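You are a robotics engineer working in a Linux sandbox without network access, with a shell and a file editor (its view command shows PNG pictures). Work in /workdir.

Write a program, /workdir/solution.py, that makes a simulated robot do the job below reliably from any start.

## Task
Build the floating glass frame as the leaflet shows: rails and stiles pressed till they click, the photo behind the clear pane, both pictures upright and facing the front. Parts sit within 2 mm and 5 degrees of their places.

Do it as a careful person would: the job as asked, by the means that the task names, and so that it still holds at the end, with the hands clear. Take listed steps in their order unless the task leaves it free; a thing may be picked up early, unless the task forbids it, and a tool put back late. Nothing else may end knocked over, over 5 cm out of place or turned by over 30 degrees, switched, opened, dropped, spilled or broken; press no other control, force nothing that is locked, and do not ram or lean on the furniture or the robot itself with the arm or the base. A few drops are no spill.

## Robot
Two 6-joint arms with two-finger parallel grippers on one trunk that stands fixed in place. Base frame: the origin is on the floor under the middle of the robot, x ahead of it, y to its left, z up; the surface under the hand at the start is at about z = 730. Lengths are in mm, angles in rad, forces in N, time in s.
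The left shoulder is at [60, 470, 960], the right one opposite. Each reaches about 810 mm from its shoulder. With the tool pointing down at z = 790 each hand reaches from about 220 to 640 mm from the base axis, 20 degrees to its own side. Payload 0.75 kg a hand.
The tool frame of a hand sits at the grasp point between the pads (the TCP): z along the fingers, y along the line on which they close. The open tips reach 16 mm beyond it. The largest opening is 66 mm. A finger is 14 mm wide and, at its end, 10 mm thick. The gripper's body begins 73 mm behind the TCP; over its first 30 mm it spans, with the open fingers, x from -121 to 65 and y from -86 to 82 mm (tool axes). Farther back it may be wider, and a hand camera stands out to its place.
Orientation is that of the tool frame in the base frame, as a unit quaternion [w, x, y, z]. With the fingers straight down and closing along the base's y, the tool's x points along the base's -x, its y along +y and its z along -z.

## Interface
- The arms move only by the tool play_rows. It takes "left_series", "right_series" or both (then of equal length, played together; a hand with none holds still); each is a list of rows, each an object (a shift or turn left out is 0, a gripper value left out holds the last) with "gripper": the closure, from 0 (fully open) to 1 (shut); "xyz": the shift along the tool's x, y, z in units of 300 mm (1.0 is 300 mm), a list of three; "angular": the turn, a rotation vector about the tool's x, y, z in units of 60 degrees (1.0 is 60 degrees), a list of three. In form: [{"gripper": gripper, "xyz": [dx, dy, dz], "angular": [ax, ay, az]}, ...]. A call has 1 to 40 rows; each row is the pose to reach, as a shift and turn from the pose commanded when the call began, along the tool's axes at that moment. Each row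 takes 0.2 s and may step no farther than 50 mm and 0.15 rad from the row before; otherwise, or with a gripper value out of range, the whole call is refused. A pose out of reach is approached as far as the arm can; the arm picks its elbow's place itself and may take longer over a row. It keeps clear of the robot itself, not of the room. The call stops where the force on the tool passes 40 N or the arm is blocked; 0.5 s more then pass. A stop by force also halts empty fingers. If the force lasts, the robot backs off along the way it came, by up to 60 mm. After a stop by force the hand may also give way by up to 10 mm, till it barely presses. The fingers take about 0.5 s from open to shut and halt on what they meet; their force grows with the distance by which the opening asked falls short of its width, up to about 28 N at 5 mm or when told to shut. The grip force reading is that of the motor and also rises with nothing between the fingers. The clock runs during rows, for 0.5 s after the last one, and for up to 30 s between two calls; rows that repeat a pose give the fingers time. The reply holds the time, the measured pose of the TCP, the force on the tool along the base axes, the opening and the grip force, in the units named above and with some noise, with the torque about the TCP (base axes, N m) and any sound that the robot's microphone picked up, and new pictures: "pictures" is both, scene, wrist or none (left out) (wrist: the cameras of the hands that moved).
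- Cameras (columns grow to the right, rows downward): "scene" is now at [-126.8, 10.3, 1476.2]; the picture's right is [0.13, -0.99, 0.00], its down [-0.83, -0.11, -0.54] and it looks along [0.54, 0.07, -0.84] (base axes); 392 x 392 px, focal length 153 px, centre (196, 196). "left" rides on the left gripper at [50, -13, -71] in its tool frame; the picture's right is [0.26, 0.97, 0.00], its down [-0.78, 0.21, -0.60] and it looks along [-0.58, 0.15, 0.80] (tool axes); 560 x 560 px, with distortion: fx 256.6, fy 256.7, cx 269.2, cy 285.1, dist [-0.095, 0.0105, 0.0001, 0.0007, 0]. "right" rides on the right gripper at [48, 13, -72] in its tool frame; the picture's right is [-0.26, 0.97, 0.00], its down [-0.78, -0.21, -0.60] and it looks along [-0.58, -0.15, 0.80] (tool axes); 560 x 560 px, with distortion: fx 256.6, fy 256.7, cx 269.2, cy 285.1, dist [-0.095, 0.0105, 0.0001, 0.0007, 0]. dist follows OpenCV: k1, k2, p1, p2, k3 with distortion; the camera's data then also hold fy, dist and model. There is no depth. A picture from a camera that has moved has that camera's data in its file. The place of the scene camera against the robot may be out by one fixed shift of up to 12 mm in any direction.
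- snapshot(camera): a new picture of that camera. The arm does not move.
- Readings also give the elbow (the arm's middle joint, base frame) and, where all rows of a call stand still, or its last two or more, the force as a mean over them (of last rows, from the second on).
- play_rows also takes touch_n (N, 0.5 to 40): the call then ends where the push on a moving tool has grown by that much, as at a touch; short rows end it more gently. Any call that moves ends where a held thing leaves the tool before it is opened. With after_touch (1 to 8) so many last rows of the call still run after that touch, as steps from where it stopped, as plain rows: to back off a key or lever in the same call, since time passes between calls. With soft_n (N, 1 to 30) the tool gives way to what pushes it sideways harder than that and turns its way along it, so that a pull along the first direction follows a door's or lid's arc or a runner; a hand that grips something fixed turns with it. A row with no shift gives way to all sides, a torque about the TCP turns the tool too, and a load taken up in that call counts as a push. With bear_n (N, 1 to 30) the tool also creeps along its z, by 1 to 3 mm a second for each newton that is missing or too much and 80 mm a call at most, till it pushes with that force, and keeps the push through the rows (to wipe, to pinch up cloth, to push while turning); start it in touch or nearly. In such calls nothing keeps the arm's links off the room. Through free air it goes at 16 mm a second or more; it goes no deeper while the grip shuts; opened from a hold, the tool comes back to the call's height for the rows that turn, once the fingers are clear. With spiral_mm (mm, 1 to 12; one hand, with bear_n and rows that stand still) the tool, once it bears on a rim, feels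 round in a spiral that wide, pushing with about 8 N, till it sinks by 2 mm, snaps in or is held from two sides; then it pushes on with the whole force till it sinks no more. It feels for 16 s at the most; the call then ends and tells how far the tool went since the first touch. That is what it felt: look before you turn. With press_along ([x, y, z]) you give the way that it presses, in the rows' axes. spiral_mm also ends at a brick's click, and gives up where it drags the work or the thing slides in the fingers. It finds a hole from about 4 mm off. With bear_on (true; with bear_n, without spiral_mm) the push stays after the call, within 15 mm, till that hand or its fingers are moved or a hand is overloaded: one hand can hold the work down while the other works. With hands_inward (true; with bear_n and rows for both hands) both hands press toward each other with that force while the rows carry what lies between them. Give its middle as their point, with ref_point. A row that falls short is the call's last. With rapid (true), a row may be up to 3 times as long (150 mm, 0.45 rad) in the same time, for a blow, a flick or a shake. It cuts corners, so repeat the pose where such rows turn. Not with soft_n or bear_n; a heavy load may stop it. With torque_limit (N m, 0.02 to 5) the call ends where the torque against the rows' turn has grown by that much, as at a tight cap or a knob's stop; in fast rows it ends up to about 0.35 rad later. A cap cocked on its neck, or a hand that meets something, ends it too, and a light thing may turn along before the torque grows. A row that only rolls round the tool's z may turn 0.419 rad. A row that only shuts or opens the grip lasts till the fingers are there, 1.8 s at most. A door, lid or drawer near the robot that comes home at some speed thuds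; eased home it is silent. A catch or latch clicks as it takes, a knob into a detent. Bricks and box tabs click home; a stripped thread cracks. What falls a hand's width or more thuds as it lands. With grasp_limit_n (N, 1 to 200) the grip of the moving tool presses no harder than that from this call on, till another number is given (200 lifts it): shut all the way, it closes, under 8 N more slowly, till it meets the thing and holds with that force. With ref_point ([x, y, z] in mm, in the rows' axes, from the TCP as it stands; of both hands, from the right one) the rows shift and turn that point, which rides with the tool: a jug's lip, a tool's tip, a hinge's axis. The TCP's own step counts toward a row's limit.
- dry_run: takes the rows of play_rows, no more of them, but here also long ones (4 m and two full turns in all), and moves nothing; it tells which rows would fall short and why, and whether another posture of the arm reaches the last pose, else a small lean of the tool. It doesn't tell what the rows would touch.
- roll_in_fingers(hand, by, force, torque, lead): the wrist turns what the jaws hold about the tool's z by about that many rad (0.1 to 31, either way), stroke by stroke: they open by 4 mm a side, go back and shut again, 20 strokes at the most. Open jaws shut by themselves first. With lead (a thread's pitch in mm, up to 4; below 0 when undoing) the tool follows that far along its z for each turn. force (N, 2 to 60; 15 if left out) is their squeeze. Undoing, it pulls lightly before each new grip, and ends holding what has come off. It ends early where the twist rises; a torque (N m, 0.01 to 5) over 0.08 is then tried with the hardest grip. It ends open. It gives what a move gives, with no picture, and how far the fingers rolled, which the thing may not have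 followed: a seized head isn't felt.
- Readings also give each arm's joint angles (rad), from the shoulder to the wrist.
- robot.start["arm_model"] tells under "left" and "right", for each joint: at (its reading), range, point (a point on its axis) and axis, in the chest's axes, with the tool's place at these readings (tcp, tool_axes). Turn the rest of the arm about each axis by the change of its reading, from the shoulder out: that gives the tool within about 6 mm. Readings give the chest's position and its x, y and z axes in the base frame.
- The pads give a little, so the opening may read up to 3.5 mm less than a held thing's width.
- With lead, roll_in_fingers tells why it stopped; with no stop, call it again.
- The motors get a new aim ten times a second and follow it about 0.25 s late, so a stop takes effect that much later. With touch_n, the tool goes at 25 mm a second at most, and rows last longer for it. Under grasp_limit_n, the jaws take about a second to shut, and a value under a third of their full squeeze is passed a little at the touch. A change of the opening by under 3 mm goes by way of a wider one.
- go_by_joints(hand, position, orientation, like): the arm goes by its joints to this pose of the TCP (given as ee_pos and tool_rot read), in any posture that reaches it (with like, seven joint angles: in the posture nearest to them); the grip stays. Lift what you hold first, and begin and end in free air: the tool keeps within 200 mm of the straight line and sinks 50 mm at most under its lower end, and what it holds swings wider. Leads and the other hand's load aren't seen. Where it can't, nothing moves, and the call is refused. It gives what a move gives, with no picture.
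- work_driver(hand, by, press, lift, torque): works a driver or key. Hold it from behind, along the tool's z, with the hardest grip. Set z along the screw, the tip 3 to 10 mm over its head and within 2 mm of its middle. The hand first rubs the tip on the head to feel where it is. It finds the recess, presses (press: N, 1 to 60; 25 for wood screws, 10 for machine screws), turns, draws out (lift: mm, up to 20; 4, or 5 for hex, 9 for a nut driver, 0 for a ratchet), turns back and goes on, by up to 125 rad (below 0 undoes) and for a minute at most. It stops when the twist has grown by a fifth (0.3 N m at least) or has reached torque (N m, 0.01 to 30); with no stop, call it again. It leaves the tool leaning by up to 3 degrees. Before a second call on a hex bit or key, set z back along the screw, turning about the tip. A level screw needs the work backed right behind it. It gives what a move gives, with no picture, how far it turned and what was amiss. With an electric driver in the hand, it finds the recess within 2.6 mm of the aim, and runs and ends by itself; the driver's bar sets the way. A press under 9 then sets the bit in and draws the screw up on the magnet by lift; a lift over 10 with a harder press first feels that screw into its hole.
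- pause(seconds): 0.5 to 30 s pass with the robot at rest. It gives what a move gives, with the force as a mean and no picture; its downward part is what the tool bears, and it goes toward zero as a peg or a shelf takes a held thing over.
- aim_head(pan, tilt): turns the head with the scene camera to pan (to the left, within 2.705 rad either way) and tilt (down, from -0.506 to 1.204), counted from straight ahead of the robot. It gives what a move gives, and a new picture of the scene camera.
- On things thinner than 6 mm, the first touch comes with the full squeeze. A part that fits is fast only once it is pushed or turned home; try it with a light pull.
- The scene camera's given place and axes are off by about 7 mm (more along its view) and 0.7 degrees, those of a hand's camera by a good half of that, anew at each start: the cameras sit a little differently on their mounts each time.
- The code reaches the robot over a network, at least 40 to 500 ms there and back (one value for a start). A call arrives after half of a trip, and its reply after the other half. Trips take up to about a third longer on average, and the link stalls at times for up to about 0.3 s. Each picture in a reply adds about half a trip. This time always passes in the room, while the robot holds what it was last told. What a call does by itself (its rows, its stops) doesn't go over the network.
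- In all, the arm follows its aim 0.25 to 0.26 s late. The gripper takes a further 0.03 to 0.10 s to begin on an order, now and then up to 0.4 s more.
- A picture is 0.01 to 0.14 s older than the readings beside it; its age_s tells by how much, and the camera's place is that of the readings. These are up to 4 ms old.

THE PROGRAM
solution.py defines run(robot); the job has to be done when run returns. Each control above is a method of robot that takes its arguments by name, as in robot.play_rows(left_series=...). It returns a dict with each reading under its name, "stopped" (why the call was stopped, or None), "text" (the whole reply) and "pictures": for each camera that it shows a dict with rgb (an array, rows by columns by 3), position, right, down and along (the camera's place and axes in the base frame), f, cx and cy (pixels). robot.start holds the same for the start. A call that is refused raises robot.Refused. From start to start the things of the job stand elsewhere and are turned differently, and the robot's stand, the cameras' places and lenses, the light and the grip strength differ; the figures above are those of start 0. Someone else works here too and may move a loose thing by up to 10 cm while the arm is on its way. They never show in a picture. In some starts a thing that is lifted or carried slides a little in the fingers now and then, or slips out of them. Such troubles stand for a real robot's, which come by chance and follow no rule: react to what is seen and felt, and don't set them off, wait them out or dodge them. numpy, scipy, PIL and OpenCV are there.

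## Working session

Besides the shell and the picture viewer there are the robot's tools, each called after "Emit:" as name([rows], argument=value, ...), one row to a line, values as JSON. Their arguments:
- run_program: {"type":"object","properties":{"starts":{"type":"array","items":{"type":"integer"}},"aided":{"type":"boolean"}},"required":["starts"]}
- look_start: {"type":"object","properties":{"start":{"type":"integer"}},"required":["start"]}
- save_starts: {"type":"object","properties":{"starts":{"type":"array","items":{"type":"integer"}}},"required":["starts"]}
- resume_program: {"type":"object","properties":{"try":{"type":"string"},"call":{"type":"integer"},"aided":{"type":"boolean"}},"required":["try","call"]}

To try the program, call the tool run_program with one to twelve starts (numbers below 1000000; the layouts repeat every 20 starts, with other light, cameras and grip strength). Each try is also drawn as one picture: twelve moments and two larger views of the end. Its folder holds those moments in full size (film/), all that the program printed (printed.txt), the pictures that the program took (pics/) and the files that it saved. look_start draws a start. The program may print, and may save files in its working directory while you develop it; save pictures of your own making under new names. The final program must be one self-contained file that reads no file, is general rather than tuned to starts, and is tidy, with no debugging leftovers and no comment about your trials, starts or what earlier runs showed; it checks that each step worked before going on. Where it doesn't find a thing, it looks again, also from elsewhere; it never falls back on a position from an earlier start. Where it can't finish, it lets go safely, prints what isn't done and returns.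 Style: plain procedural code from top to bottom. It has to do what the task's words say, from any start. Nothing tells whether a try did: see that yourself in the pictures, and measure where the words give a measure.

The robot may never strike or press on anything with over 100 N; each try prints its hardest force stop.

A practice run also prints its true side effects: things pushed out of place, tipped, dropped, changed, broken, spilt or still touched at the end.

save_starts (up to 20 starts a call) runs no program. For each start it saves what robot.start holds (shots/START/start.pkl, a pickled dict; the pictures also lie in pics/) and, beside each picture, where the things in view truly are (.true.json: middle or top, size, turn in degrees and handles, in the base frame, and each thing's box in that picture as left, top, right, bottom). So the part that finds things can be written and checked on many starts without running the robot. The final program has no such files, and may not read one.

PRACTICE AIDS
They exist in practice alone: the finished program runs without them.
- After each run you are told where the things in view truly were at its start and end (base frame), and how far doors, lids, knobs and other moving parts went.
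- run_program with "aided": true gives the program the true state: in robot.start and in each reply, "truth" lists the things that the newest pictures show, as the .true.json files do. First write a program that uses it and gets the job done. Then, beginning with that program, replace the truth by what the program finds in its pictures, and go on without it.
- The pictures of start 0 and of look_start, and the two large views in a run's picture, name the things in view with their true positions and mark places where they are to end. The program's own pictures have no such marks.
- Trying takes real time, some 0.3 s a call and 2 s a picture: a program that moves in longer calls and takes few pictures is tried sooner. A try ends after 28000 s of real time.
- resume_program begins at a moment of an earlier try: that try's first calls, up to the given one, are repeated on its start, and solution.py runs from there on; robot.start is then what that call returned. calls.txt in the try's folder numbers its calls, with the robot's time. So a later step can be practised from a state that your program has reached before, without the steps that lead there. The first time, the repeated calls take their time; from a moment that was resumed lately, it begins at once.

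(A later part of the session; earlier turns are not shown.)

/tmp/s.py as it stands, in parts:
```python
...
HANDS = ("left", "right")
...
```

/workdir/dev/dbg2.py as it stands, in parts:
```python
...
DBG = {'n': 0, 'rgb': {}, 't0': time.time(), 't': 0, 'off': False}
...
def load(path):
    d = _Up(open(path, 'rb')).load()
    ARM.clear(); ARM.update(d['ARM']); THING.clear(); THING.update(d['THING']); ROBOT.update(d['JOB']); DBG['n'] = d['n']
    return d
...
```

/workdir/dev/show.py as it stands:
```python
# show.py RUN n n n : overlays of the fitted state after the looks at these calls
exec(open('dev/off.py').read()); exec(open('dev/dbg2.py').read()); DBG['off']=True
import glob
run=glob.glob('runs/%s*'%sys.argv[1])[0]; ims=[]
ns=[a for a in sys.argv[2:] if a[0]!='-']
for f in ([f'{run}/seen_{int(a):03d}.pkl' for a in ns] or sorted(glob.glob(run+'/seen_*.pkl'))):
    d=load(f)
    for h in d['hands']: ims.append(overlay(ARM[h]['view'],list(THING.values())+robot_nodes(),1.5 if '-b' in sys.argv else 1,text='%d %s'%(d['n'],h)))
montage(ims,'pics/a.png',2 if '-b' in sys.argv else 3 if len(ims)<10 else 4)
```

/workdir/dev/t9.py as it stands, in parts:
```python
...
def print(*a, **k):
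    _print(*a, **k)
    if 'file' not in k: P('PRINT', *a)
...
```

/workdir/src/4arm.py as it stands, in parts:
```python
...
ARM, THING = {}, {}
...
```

View /workdir/pics/a.png

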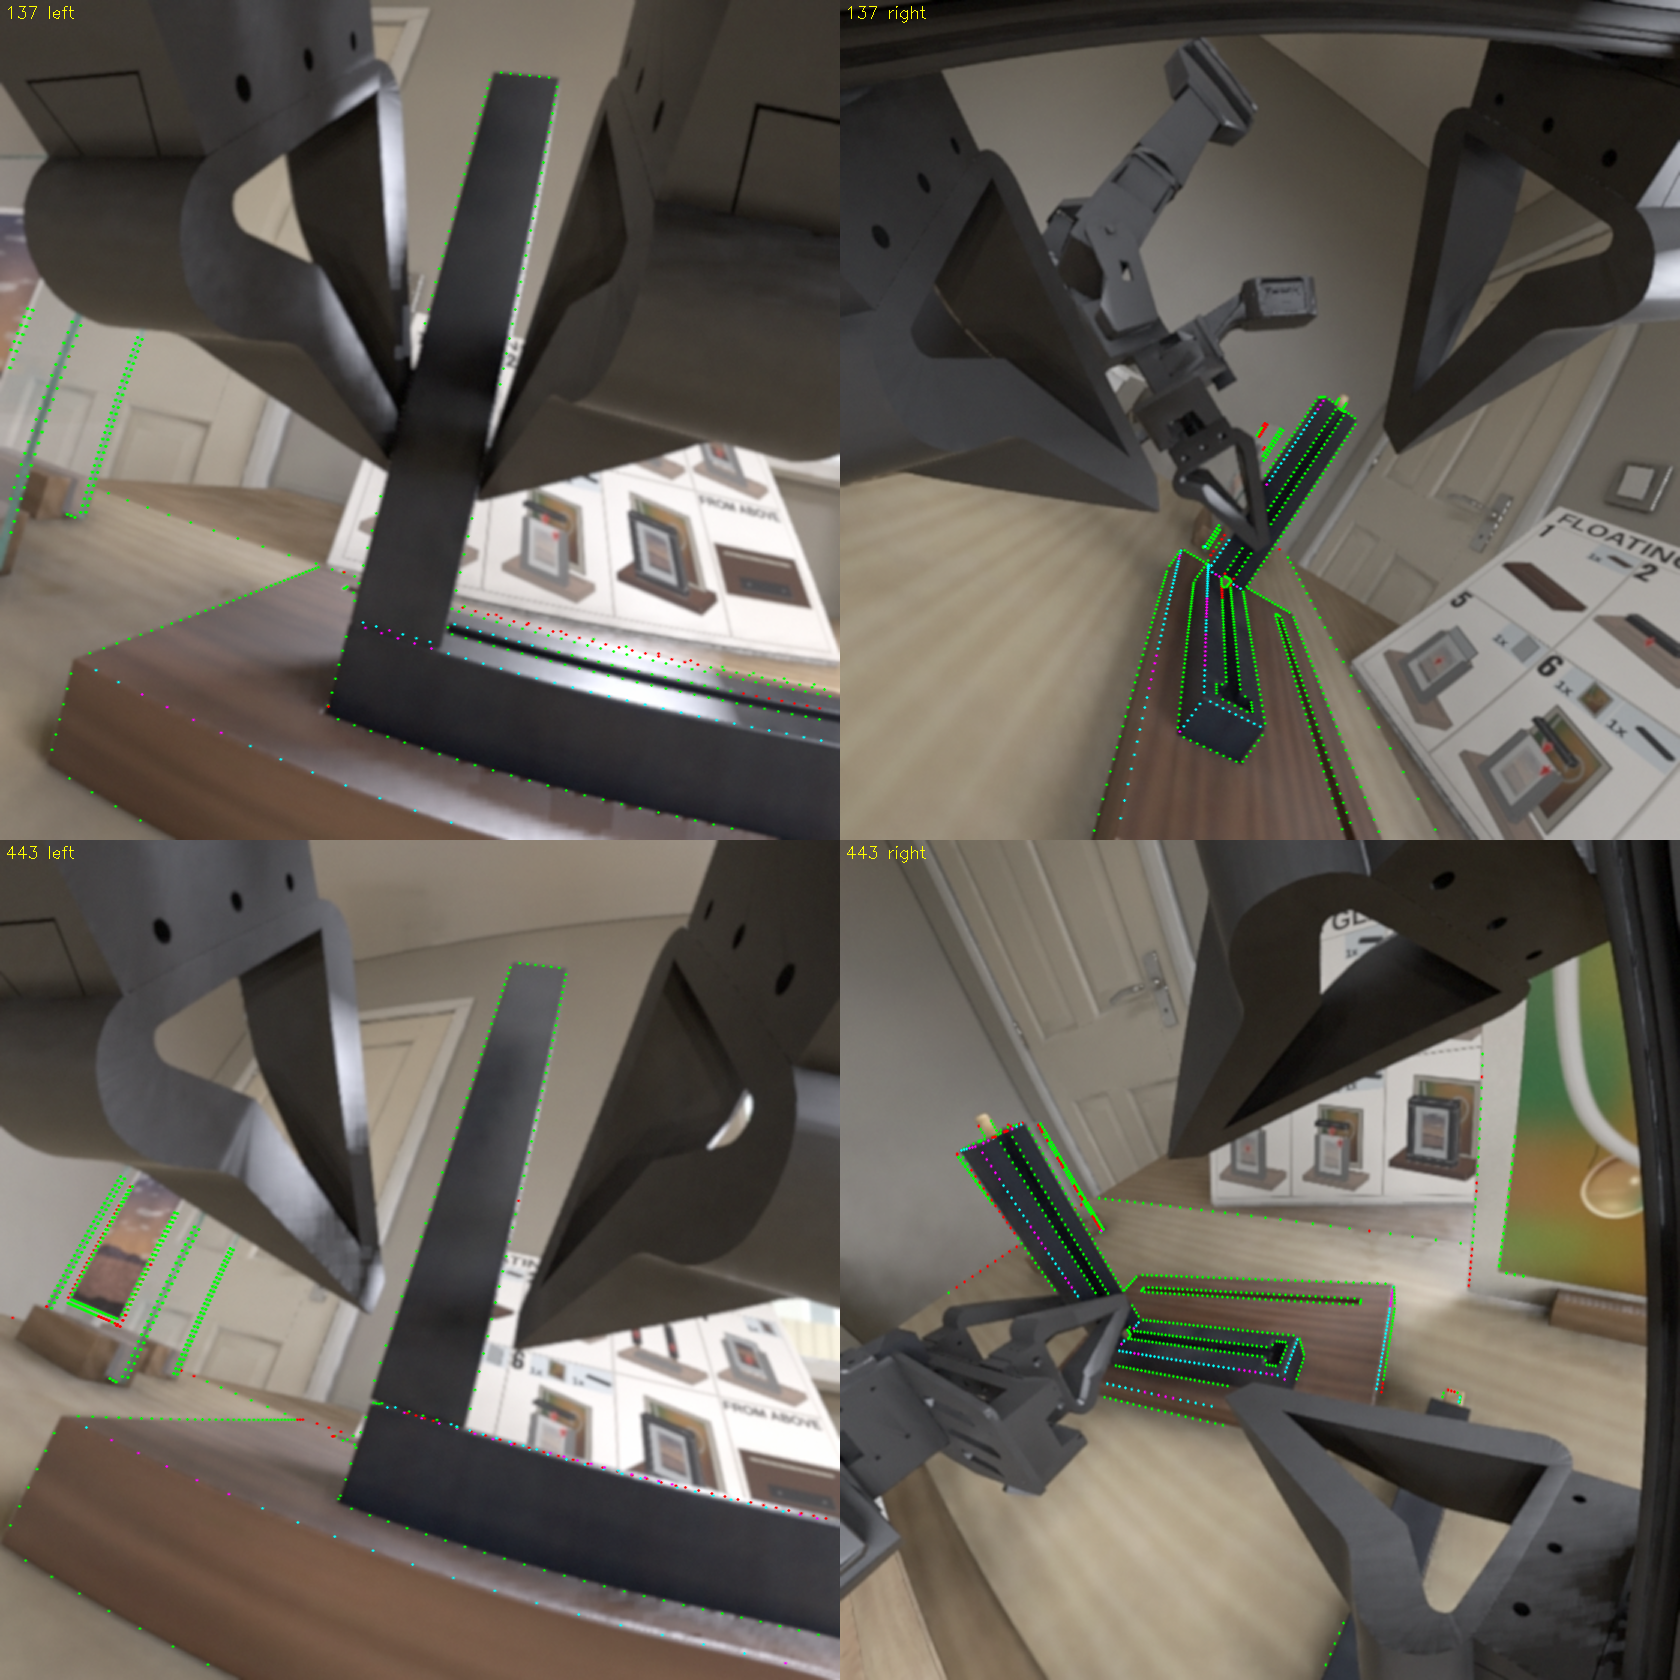

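```bash
cd /workdir
cat dev/dims.py dev/c6.py; W=200 ./lg 017_start10 245 262 'miss \[|innov'
```

```text
# generic dimension fit
exec(open('dev/off.py').read()); exec(open('dev/dbg2.py').read()); DBG['off']=True
import glob
from scipy.spatial import cKDTree
def frozen(f, skip=()):
    """views of a seen_ file with own camera nodes, and the other things, frozen"""
    d=load(f); out=[]
    others=[node(where(t),form=t['shape']) for n,t in THING.items() if n not in skip]
    rob=[node(where(t),form=t['shape']) for t in robot_nodes()]
    for h in d['hands']:
        v=dict(ARM[h]['view']); v['node']=node(where(v['node']),spread(1,.3)); out.append((v,others,rob))
    return out
def dimfit(groups, build, p, sig=2., iters=4, first=5):
    """groups: list of (list of (view, others, rob), list of part nodes (with 'key')); build(p)->dict key->shape"""
    p=np.array(p,float); p0=p.copy(); n=len(p)
    priors=[[(x,x['T'],x['cov']) for x in parts+[v['node'] for v,_,_ in vs]] for vs,parts in groups]
    for it in range(iters):
        S=build(p); Sd=[build(p+.02*e) for e in np.eye(n)]
        H=np.eye(n)/sig**2; g=H@(p0-p); keep=[]; tot=np.zeros(2); rr=[]
        for (vs,parts),pri in zip(groups,priors):
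            free=[x for x,_,_ in pri]; m=6*len(free)
            A=np.zeros((m+n,m+n)); b=np.zeros(m+n)
            for k,(x,T,c) in enumerate(pri):
                W=np.linalg.inv(c); A[6*k:6*k+6,6*k:6*k+6]=W; b[6*k:6*k+6]=W@twist(inv(x['T'])@T)
            for v,others,rob in vs:
                things=parts+others[:1]+others[1:]+rob
                for x in parts: x['shape']=S[x['key']]
                e=visible_edges(v,things); ok=(e['owner']<=len(parts))&e['signed']; e={k:a[ok] for k,a in e.items()}
                if len(e['owner'])<10: continue
                J=edge_jacobian(v,e,things,free); Jp=np.zeros((len(J),n))
                for k,s in enumerate(Sd):
                    for x in parts: x['shape']=s[x['key']]
                    e2=visible_edges(v,things)
                    dd,i=cKDTree(np.c_[e2['pixels'],e2['line']]).query(np.c_[e['pixels'],e['line']])
                    Jp[:,k]=np.where(dd<.3,np.sum((e2['pixels'][i]-e['pixels'])*e['across'],1)/.02,0)
                for x in parts: x['shape']=S[x['key']]
                pl,st=edge_candidates(v,e,first if it==0 else 3); w=(first/2 if it==0 else 1.2 if it==1 else .7)
                vo=agreement(np.zeros(len(pl)),pl,st,w); t=vo.sum(1)+1e-9; r=(vo*pl).sum(1)/t; wt=t/(t+.25)*edge_trust(e['line'])
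                J=np.c_[J,Jp]; A+=J.T@(J*wt[:,None]); b+=J.T@(wt*r)
                own=e['owner']<len(parts); tot+=[(t[own]>.2).sum(),own.sum()]; rr+=list(r[own&(t>.2)])
            Ai=np.linalg.inv(A[:m,:m]); H+=A[m:,m:]-A[m:,:m]@Ai@A[:m,m:]; g+=b[m:]-A[m:,:m]@Ai@b[:m]; keep.append((free,Ai,A[:m,m:],b[:m]))
        dp=np.linalg.solve(H,g); p+=dp
        for free,Ai,B,b in keep:
            c=Ai@(b-B@dp)
            for k,x in enumerate(free): x['T']=x['T']@from_twist(c[6*k:6*k+6])
        print(it,tot,'rms %.2f'%np.std(rr),p)
    print('sd',np.sqrt(np.diag(np.linalg.inv(H)))); return p
exec(open('dev/dims.py').read())
groups=[]
for run,ns in (('009_start3',(4,8,10,12,14,16,18,21)),('009_start8',(5,9,15,17))):
    vs=[x for n in ns for x in frozen('runs/%s/seen_%03d.pkl'%(run,n),['backdrop'])]
    Pl=where(THING['plinth']); T=Pl@shift(63,-255,850.5-759)@turn(Y,-1.2)@shift(z=-107.5)
    b=node(T,spread(2,1)); b['key']=0; groups.append((vs,[b]))
build=lambda p:[shape([(box(-2.5,2.5,-p[3],p[3],0,p[4]),WHITE),(box(-2.55,-2.5,-p[0],p[0],p[1],p[2]),PRINT)],pitch=5.03)]
dimfit(groups,build,[74,22,202,90,215],iters=6)
for vs,(b,) in groups: print(tw(inv(vs[0][1][0]['T'])@b['T']))
[245 503s] LOOK ['left', 'right'] ['photo pane'] 1.3s plinth 165/173 board 63/67 photo 461/554 backdr 215/247 first 85/99 top ra 94/94 second 177/182 bottom 33/66
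[245 503s] photo pane moved [-1.08 -0.6 0.11 0.04 0.41 0.16] at [-27.32 -0.41 13.4 0.05 0.98 0.22] sd [0.31 0.34 0.29 0.21 0.13 0.17]
[245 503s] REL photo pane [-3.07 -0.41 1.4 0.05 0.98 0.22] sd [0.31 0.34 0.29 0.21 0.13 0.17] plinth [468.49 -16.77 758.79]
[246 506s] l 3 at [442.65 -7.8 913.04] F [-5.5, 4.0, -0.7] op 2.7 
[247 507s] l 1 at [442.79 -7.38 912.77] F [-2.4, 2.6, -0.6] op 20.6 
[248 510s] l 7 at [440.31 15.28 935.49] F [4.5, -2.9, -0.6] op 20.6 
[250 510s] LOOK ['left', 'right'] ['photo pane'] 1.3s plinth 207/224 board 59/62 photo 572/684 backdr 221/256 first 110/114 top ra 94/94 second 230/265 bottom 64/91
[250 510s] photo pane moved [-0.29 0.04 -0.01 -0.58 -0.62 -0.63] at [-29.37 -1.24 13.11 -0.59 0.67 -0.17] sd [0.24 0.3 0.26 0.2 0.1 0.11]
[250 510s] PRINT DONE photo pane [-5.12 -1.24 1.11 -0.59 0.67 -0.17] clicks 3 t 510
[250 510s] CHECKPOINT in photo pane
[250 510s] PLAN clear pane left cost 1.3 pad [0. 0. 141.] dir [0. -0.74 -0.67] camx [-0. 0.67 -0.74] stop None 1.7s
[251 514s] l 1 at [440.62 15.4 935.63] F [1.3, -3.0, -1.4] op 20.6 
[252 523s] l 37 at [509.05 316.53 919.68] F [1.7, 0.5, 0.2] op 20.6 
[253 523s] LOOK ['left'] ['clear pane'] 1.4s plinth 157/192 board 40/43 clear 285/335 backdr 37/37 first 53/56 top ra 26/27 second 5/6 bottom 20/21
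[253 523s] clear pane moved [-0.18 -6.67 -2.51 -1.08 -0.35 -0.8] at [56.15 296.98 -19.65 -0.34 -2.17 -1.88] sd [0.53 1.85 1.02 0.58 0.18 0.14]
[254 526s] l 4 at [509.14 306.93 908.38] F [0.1, -0.6, 0.9] op 20.6 
[255 528s] l 6 at [508.64 287.5 887.88] F [-2.6, -0.4, 0.4] op 20.6 
[256 528s] LOOK ['left'] ['clear pane'] 4.6s plinth 170/193 board 34/35 clear 102/223 backdr 42/42 first 33/34 bottom 8/8
[256 528s] clear pane moved [0. 0. 0. 0. 0. 0.] at [56.42 296.93 -19.6 -0.34 -2.19 -1.96] sd [0.61 1.87 1.06 0.6 0.24 0.2]
[257 534s] l 1 at [508.57 286.4 887.48] F [-1.8, 0.1, 1.7] op 20.6 
[258 536s] l 7 at [506.94 310.33 904.42] F [-0.6, -0.7, -2.5] op 20.6 
[258 536s] PRINT the fingers missed the clear pane; trying again
[259 538s] l 3 at [507.33 310.43 904.84] F [-1.7, -0.3, -2.6] op 20.6 
[260 539s] r 3 at [338.39 -45.44 1045.87] F [-0.9, -3.7, -1.1] op 65.9 
[260 539s] Traceback (most recent call last):
 File "solution.py", line 1453, in install
 return fit_in(holder(name) or fetch(name), name)
 ~~~~~^^^^^^
 File "solution.py", line 1291, in fetch
 pick(hand, name, grip)
 ~~~~^^^^^^^^^^^^^^^^^^
 File "solution.py", line 1244, in pick
 raise Missing(f"the fingers missed the {name}")
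<run_path>.Missing: the fingers missed the clear pane

During handling of the above exception, another exception occurred:

Traceback (most recent call last):
 File "solution.py", line 1559, in run
 try: f(robot)
 ~^^^^^^^
 File "solution.py", line 1579, in run
 install(name); print('DONE',name,rel(name),'clicks',ROBOT['clicks'],'t %.0f'%DBG['t']); checkpoint('in '+name)
 ~~~~~~~^^^^^^
 File "solution.py", line 1459, in install
 find_again(name)
 ~~~~~~~~~~^^^^^^
 File "solution.py", line 1443, in find_again
 raise Trouble(f"the {name} is lost")
<run_path>.Trouble: the clear pane is lost

[260 539s] PRINT raceback (most recent call last):
 File "solution.py", line 1559, in run
 try: f(robot)
 ~^^^^^^^
 File "solution.py", line 1579, in run
 install(name); print('DONE',name,rel(name),'clicks',ROBOT['clicks'],'t %.0f'%DBG['t']); checkpoint('in '+name)
 ~~~~~~~^^^^^^
 File "solution.py", line 1459, in install
 find_again(name)
 ~~~~~~~~~~^^^^^^
 File "solution.py", line 1443, in find_again
 raise Trouble(f"the {name} is lost")
<run_path>.Trouble: the clear pane is lost

[260 539s] END real 987 s, cpu 173 s
```

```bash
cd /workdir && grep -E 'CHECK|PLAN' runs/017_start1/log.txt | cut -c1-150 | head -4; W=200 ./lr 017_start1 25 120 | grep -v -E 'CHECK|PLAN' | head -34
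```

```text
[7 40s] CHECKPOINT found
[7 40s] PLAN bottom rail left cost 4.5 pad [  0. -45.  17.] dir [ 0.    0.5  -0.87] camx [-0.    0.87  0.5 ] stop [-156.19  316.34  -20.05    0.23    
[27 84s] PLAN bottom rail left cost 0.8 pad [ 0.  0. 17.] dir [ 0.    0.5  -0.87] camx [-0.   -0.87 -0.5 ] stop None 1.4s
[37 109s] CHECKPOINT held bottom rail
[28] l 1 F [0.2, -0.1, -1.7] [29] l 38 F [0.1, -0.5, 1.7] [31] l 4 F [0.8, -1.7, 0.9] [32] l 6 F [-0.7, 1.0, 0.9] [34] l 3 F [1.1, -1.4, 0.6] [35] l 1 F [0.8, -0.2, -0.2] [36] l 8 F [3.3, -3.0, -3.8] 
[38] l 40 F [-5.5, 5.3, -2.4] [39] l 10 F [-6.2, 6.2, -0.4] [40] r 32 F [1.7, -0.4, 1.2]  R [-1.9 -2.67 40.4 -1.07 0.41 -0.62] p 525.37 0.22
[43] l 7 F [6.6, -5.6, -2.2]  R [-1.51 -0.42 10.85 -1.22 -2.95 -0.6] p 525.4 0.13
[46] l 3 F [-4.7, 2.3, -1.3]  R [-1.93 -2.51 11.18 -0.82 -2.9 -0.18] p 525.43 0.18
[49] l 3 F [4.8, -5.5, -2.8]  R [-0.24 -3.12 11.37 -0.76 -3.29 -0.01] p 525.47 0.21
[52] l 3 F [0.5, -0.9, -4.1]  R [-1.63 -2.31 14.48 -1.47 -2.75 0.15] p 525.43 0.28
[55] l 5 F [-4.9, 3.8, 3.0] [56] l 10 F [4.7, -3.5, 6.0]  R [-0.84 0.84 6.94 -1.28 -3.61 0.67] p 525.57 0.24
[59] l 10 F [-7.8, 8.1, 9.9]  R [-3.34 0.81 7.85 -0.63 -0.24 -0.37] p 525.52 0.43
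[62] l 3 F [0.8, 0.6, 0.1] [63] l 5 F [4.7, -3.2, -1.6]  R [-2.22 2.04 17.78 -1.68 1.06 -0.68] p 525.52 0.18
[66] l 7 F [4.5, -4.3, -2.8]  R [1.91 4.4 18.39 1.98 -3.21 1.79] p 525.57 0.21
[69] l 4 F [-2.6, 2.0, 0.1]  R [-0.96 0.4 17.94 1.72 -3.28 -0.41] p 525.56 0.2
[72] l 4 F [-1.5, 0.7, -0.6]  R [-1.87 2.31 9.56 2.13 -3.16 -0.48] p 525.57 0.24
[75] l 3 F [-2.1, 2.3, -1.0]  R [1.59 1.3 13.21 1.09 -2.65 1.28] p 525.58 0.25
[78] l 5 F [-6.3, 4.3, 2.5] [79] l 10 F [4.1, 0.3, 5.7]  R [-1.11 0.7 4.3 1.44 -4.33 -1.38] p 525.47 0.38
[82] l 10 F [-5.2, 6.6, 5.2]  R [-0.5 -2.34 3.67 1.32 -4.04 -1.27] p 519.47 0.73
[85] l 9 F [-3.2, 3.3, 6.2]  R [-2.4 -1.31 5.18 -0.15 2.25 -2.12] p 517.24 1.08
[88] l 6 F [-0.8, -0.1, 17.4]  R [-1.93 -1.96 4.25 0.26 -0.03 -1.67] p 517.37 1.34
[91] l 6 F [-2.0, 2.2, 17.3]  R [-1.89 -1.64 3.95 1.24 -0.61 -1.36] p 517.31 1.21
[94] l 6 F [-0.1, 0.3, 22.5]  R [-1.26 -1.2 5.22 -0.85 -2.22 -1.12] p 517.42 0.92
[97] l 6 F [-6.4, 5.9, 25.3]  R [1.58 -0.19 4.34 -1.29 -2.59 1.52] p 517.45 0.72
[100] l 3 F [-2.5, 1.4, 0.3] [101] l 5 F [0.1, -0.1, -1.5]  R [-0.18 1.48 13.54 -1.38 -4.93 -0.26] p 517.32 0.77
[104] l 4 F [0.0, -0.3, 0.5]  R [-0.14 -4.34 22.42 -1.78 -2.73 -0.71] p 517.36 0.69
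[107] l 5 F [1.5, -1.0, -0.2]  R [2.03 -2. 13.41 -1.73 -2.86 1.71] p 517.33 0.78
[110] l 4 F [-3.8, 4.3, -0.2]  R [-0.58 -1.49 11.77 -1.96 -3.5 -0.58] p 517.33 0.78
[113] l 3 F [-5.9, 5.9, 0.9]  R [-1.28 -3.06 14.66 -1.39 -2.68 -0.7] p 517.32 0.79
[116] l 5 F [3.6, -1.5, 5.5] [117] l 10 F [3.6, -1.2, 7.8]  R [0.5 -2.16 5.6 -2.17 -2.83 -0.44] p 516.92 1.08
[26] l 28 F [-1.1, 1.3, 0.5] [27] r 21 F [-0.5, -2.3, 1.4]  R [4.41 0.79 36.28 0.78 1.63 0.09] p 470.41 -12.95
[30] l 7 F [8.1, -8.6, -1.9]  R [0.52 1.59 6.4 -0.85 -2.13 -0.19] p 470.23 -13.17
[33] l 4 F [3.3, -4.1, -2.7]  R [1.59 -1.46 13.52 -1.38 -2.89 -0.21] p 470.17 -13.01
[36] l 3 F [7.6, -7.4, -2.3]  R [1.4 -1.45 12.69 -1.48 -3.12 0.15] p 470.1 -12.98
[39] l 3 F [-1.2, 1.2, -1.6]  R [-0.12 -0.99 12.66 -1.3 -2.74 -0.27] p 470.07 -12.95
[42] l 5 F [-2.6, 3.4, 2.1] [43] l 10 F [-2.9, 3.8, 2.7]  R [-0.19 0.5 2.75 -1.97 -2.36 0.01] p 469.7 -12.54
[46] l 9 F [-6.8, 6.6, 4.2]  R [-0.3 0.3 0.75 0.06 0.19 0.09] p 469.59 -12.27
[49] l 6 F [-5.9, 5.2, 9.0] ['heard: snap']  R [-0.03 0.28 -0.09 -0.01 0.49 0.05] p 469.46 -11.93
```

```bash
cd /workdir && sed -i 's#runs/\$1\*/log.txt#runs/$1/log.txt#' lg && W=200 ./lg 017_start1 63 78 'LOOK|innov'; cat > dev/c11.py <<'E'
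exec(open('dev/off.py').read()); exec(open('dev/dbg2.py').read()); DBG['off']=True
for f in sys.argv[1:]:
    r,n=f.split(':'); load('runs/%s/seen_%03d.pkl'%(r,int(n))); print(f,{h:np.degrees(ARM[h]['read']) for h in HANDS})
E
python dev/c11.py 017_start1:68 017_start14:50 017_start10:45 017_start8:298  017_start8:172 017_start8:473
```

```text
[63 163s] l 5 at [499.19 1.98 793.72] F [4.7, -3.2, -1.6] op 26.7 
[63 163s] miss [0.48 -0.17 -0.51] [-0.21 0.2 0.09] dq [0.09 0.2 -0.23 -0.32 0.1 0.08] side [1 -1 -1 1 1 -1]
[65 163s] bottom rail moved [0.96 0.12 0.81 0.91 -1.08 -0.78] at [-28.22 2.04 10.78 1.66 2.63 179.3] sd [0.2 0.08 0.09 0.09 0.44 0.08]
[65 163s] REL bottom rail [-2.22 2.04 17.78 -1.68 1.06 -0.68] sd [0.2 0.08 0.09 0.09 0.44 0.08] plinth [525.52 0.18 758.96]
[66 168s] l 7 at [501.08 3.54 794.1] F [4.5, -4.3, -2.8] op 26.7 
[66 168s] miss [1.5 2.32 0.68] [0.24 -0.28 0.32] dq [0.12 -0.33 0.45 0.46 -0.29 -0.29] side [-1 -1 1 1 -1 -1]
[68 168s] bottom rail moved [-0.87 -0.25 0.02 -0.36 0.21 1.31] at [-24.09 4.4 11.39 5. 3.08 -178.11] sd [0.15 0.07 0.1 0.1 0.35 0.07]
[68 168s] REL bottom rail [1.91 4.4 18.39 1.98 -3.21 1.79] sd [0.15 0.07 0.1 0.1 0.35 0.07] plinth [525.57 0.21 758.94]
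[69 171s] l 4 at [498.64 -0.51 794.53] F [-2.6, 2.0, 0.1] op 26.7 
[69 171s] miss [-0.21 -1.67 6.18] [-0.48 -0.15 -0.25] dq [-0.03 -0.54 0.01 -0.37 0.24 0.3] side [1 1 -1 -1 1 1]
[71 171s] bottom rail moved [0.04 -0.21 -0.6 -0.68 0.24 -0.18] at [-26.96 0.4 10.94 -5.13 -2.7 179.5] sd [0.16 0.07 0.09 0.09 0.36 0.08]
[71 171s] REL bottom rail [-0.96 0.4 17.94 1.72 -3.28 -0.41] sd [0.16 0.07 0.09 0.09 0.36 0.08] plinth [525.56 0.2 758.96]
[72 174s] l 4 at [497.85 1.94 786.62] F [-1.5, 0.7, -0.6] op 26.7 
[72 174s] miss [-1.1 0.73 -2.37] [0.38 0.05 -0.14] dq [-0.08 0.09 0.16 0.3 0.01 -0.06] side [1 1 1 -1 -1 1]
[74 174s] bottom rail moved [0.11 -0.02 -0.37 -0.27 0.34 -0.5] at [-27.87 2.31 2.56 -4.95 -3.33 179.42] sd [0.14 0.08 0.1 0.1 0.32 0.07]
[74 174s] REL bottom rail [-1.87 2.31 9.56 2.13 -3.16 -0.48] sd [0.14 0.08 0.1 0.1 0.32 0.07] plinth [525.57 0.24 758.94]
[75 177s] l 3 at [501.09 0.63 789.89] F [-2.1, 2.3, -1.0] op 26.7 
[75 177s] miss [1.88 -0.72 0.54] [-0.22 0.12 0.4] dq [0.09 0.31 -0.66 -0.06 0.17 -0.42] side [1 -1 -1 -1 -1 -1]
[77 177s] bottom rail moved [-0.42 -0.06 0.18 0.21 -0.08 0.7] at [-24.41 1.3 6.21 4.13 1.71 -178.66] sd [0.14 0.08 0.09 0.1 0.31 0.09]
[77 177s] REL bottom rail [1.59 1.3 13.21 1.09 -2.65 1.28] sd [0.14 0.08 0.09 0.1 0.31 0.09] plinth [525.58 0.25 758.93]
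[78 180s] l 5 at [498.84 2.26 781.41] F [-6.3, 4.3, 2.5] op 26.7 
017_start1:68 {'left': array([-41.55,  56.08,  55.59, -23.29,  47.22,  61.88]), 'right': array([ 26.23,  23.75, 110.96,  91.39,  33.24, 144.81])}
017_start14:50 {'left': array([-43.14,  26.89,  84.45, -22.58,  43.43,  86.47]), 'right': array([ 43.14,  44.99,  74.78,  13.68,  45.4 , 121.95])}
017_start10:45 {'left': array([ -47.27,   56.59,   53.74,   -7.84,   59.44, -127.44]), 'right': array([  62.28,   26.26,  116.62, -108.73,   28.8 ,   70.13])}Traceback (most recent call last):
  File "/workdir/dev/c11.py", line 3, in <module>
    r,n=f.split(':'); load('runs/%s/seen_%03d.pkl'%(r,int(n))); print(f,{h:np.degrees(ARM[h]['read']) for h in HANDS})
                      ~~~~^^^^^^^^^^^^^^^^^^^^^^^^^^^^^^^^^^^^
  File "<string>", line 39, in load
FileNotFoundError: [Errno 2] No such file or directory: 'runs/017_start8/seen_298.pkl'
```

```bash
cd /workdir && W=200 ./lg 017_start1 63 78 'miss|REL|moved| at '; python dev/show.py 017_start1 68 74 -b; python dev/show.py 017_start10 253 256 250 -b && cp pics/a.png pics/b.png;  python dev/show.py 017_start1 68 74 -b
```

```text
[65 163s] LOOK ['left', 'right'] ['bottom rail'] 0.9s plinth 278/285 board 34/43 photo 18/32 backdr 153/255 bottom 147/210 top ra 4/4 first 22/30 second 8/8
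[65 163s] innov l [0.12 0.01 -0.36 0.03 -0.01 -0.03] sd [0.26 0.22 0.2 0.06 0.04 0.08]
[65 163s] innov r [0.11 0.15 -0.02 -0.02 0.02 -0.03] sd [0.23 0.19 0.2 0.04 0.06 0.08]
[68 168s] LOOK ['left', 'right'] ['bottom rail'] 1.0s plinth 291/297 board 31/41 photo 8/40 backdr 165/255 bottom 138/202 first 28/35 second 11/11
[68 168s] innov l [-0.02 0.18 -0.39 0.07 -0.08 -0.05] sd [0.26 0.17 0.2 0.07 0.05 0.07]
[68 168s] innov r [-0.11 0.06 -0.07 0.01 -0. -0.06] sd [0.21 0.18 0.18 0.04 0.05 0.08]
[71 171s] LOOK ['left', 'right'] ['bottom rail'] 0.5s plinth 282/287 board 31/43 photo 14/36 backdr 143/219 bottom 145/204 top ra 7/7 first 22/33 second 14/15
[71 171s] innov l [0.36 0.06 -0.13 0.04 -0.01 0.04] sd [0.24 0.14 0.18 0.06 0.04 0.06]
[71 171s] innov r [0.01 0.07 -0.07 0.02 -0.02 -0.01] sd [0.19 0.17 0.17 0.04 0.05 0.07]
[74 174s] LOOK ['left', 'right'] ['bottom rail'] 0.4s plinth 278/286 board 30/38 photo 6/24 clear 4/4 backdr 145/227 bottom 167/229 top ra 6/6 first 35/45 second 12/13
[74 174s] innov l [-0.45 -0.06 0.22 -0.05 -0.02 0.01] sd [0.2 0.12 0.16 0.05 0.04 0.05]
[74 174s] innov r [0.06 -0.09 0.04 0.01 0. 0.08] sd [0.19 0.16 0.17 0.04 0.05 0.07]
[77 177s] LOOK ['left', 'right'] ['bottom rail'] 0.4s plinth 268/275 board 30/40 photo 8/28 backdr 156/250 bottom 157/221 top ra 3/3 first 33/41 second 10/11
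[77 177s] innov l [0.33 0.02 0.06 0.02 0.02 -0.06] sd [0.2 0.11 0.15 0.05 0.04 0.05]
[77 177s] innov r [-0.08 0.01 -0.08 0. -0.01 -0.03] sd [0.19 0.15 0.17 0.04 0.05 0.07]Traceback (most recent call last):
  File "/workdir/dev/show.py", line 7, in <module>
    d=load(f)
  File "<string>", line 39, in load
FileNotFoundError: [Errno 2] No such file or directory: 'runs/017_start10/seen_068.pkl'
Traceback (most recent call last):
  File "/workdir/dev/show.py", line 7, in <module>
    d=load(f)
  File "<string>", line 39, in load
FileNotFoundError: [Errno 2] No such file or directory: 'runs/017_start10/seen_068.pkl'
```

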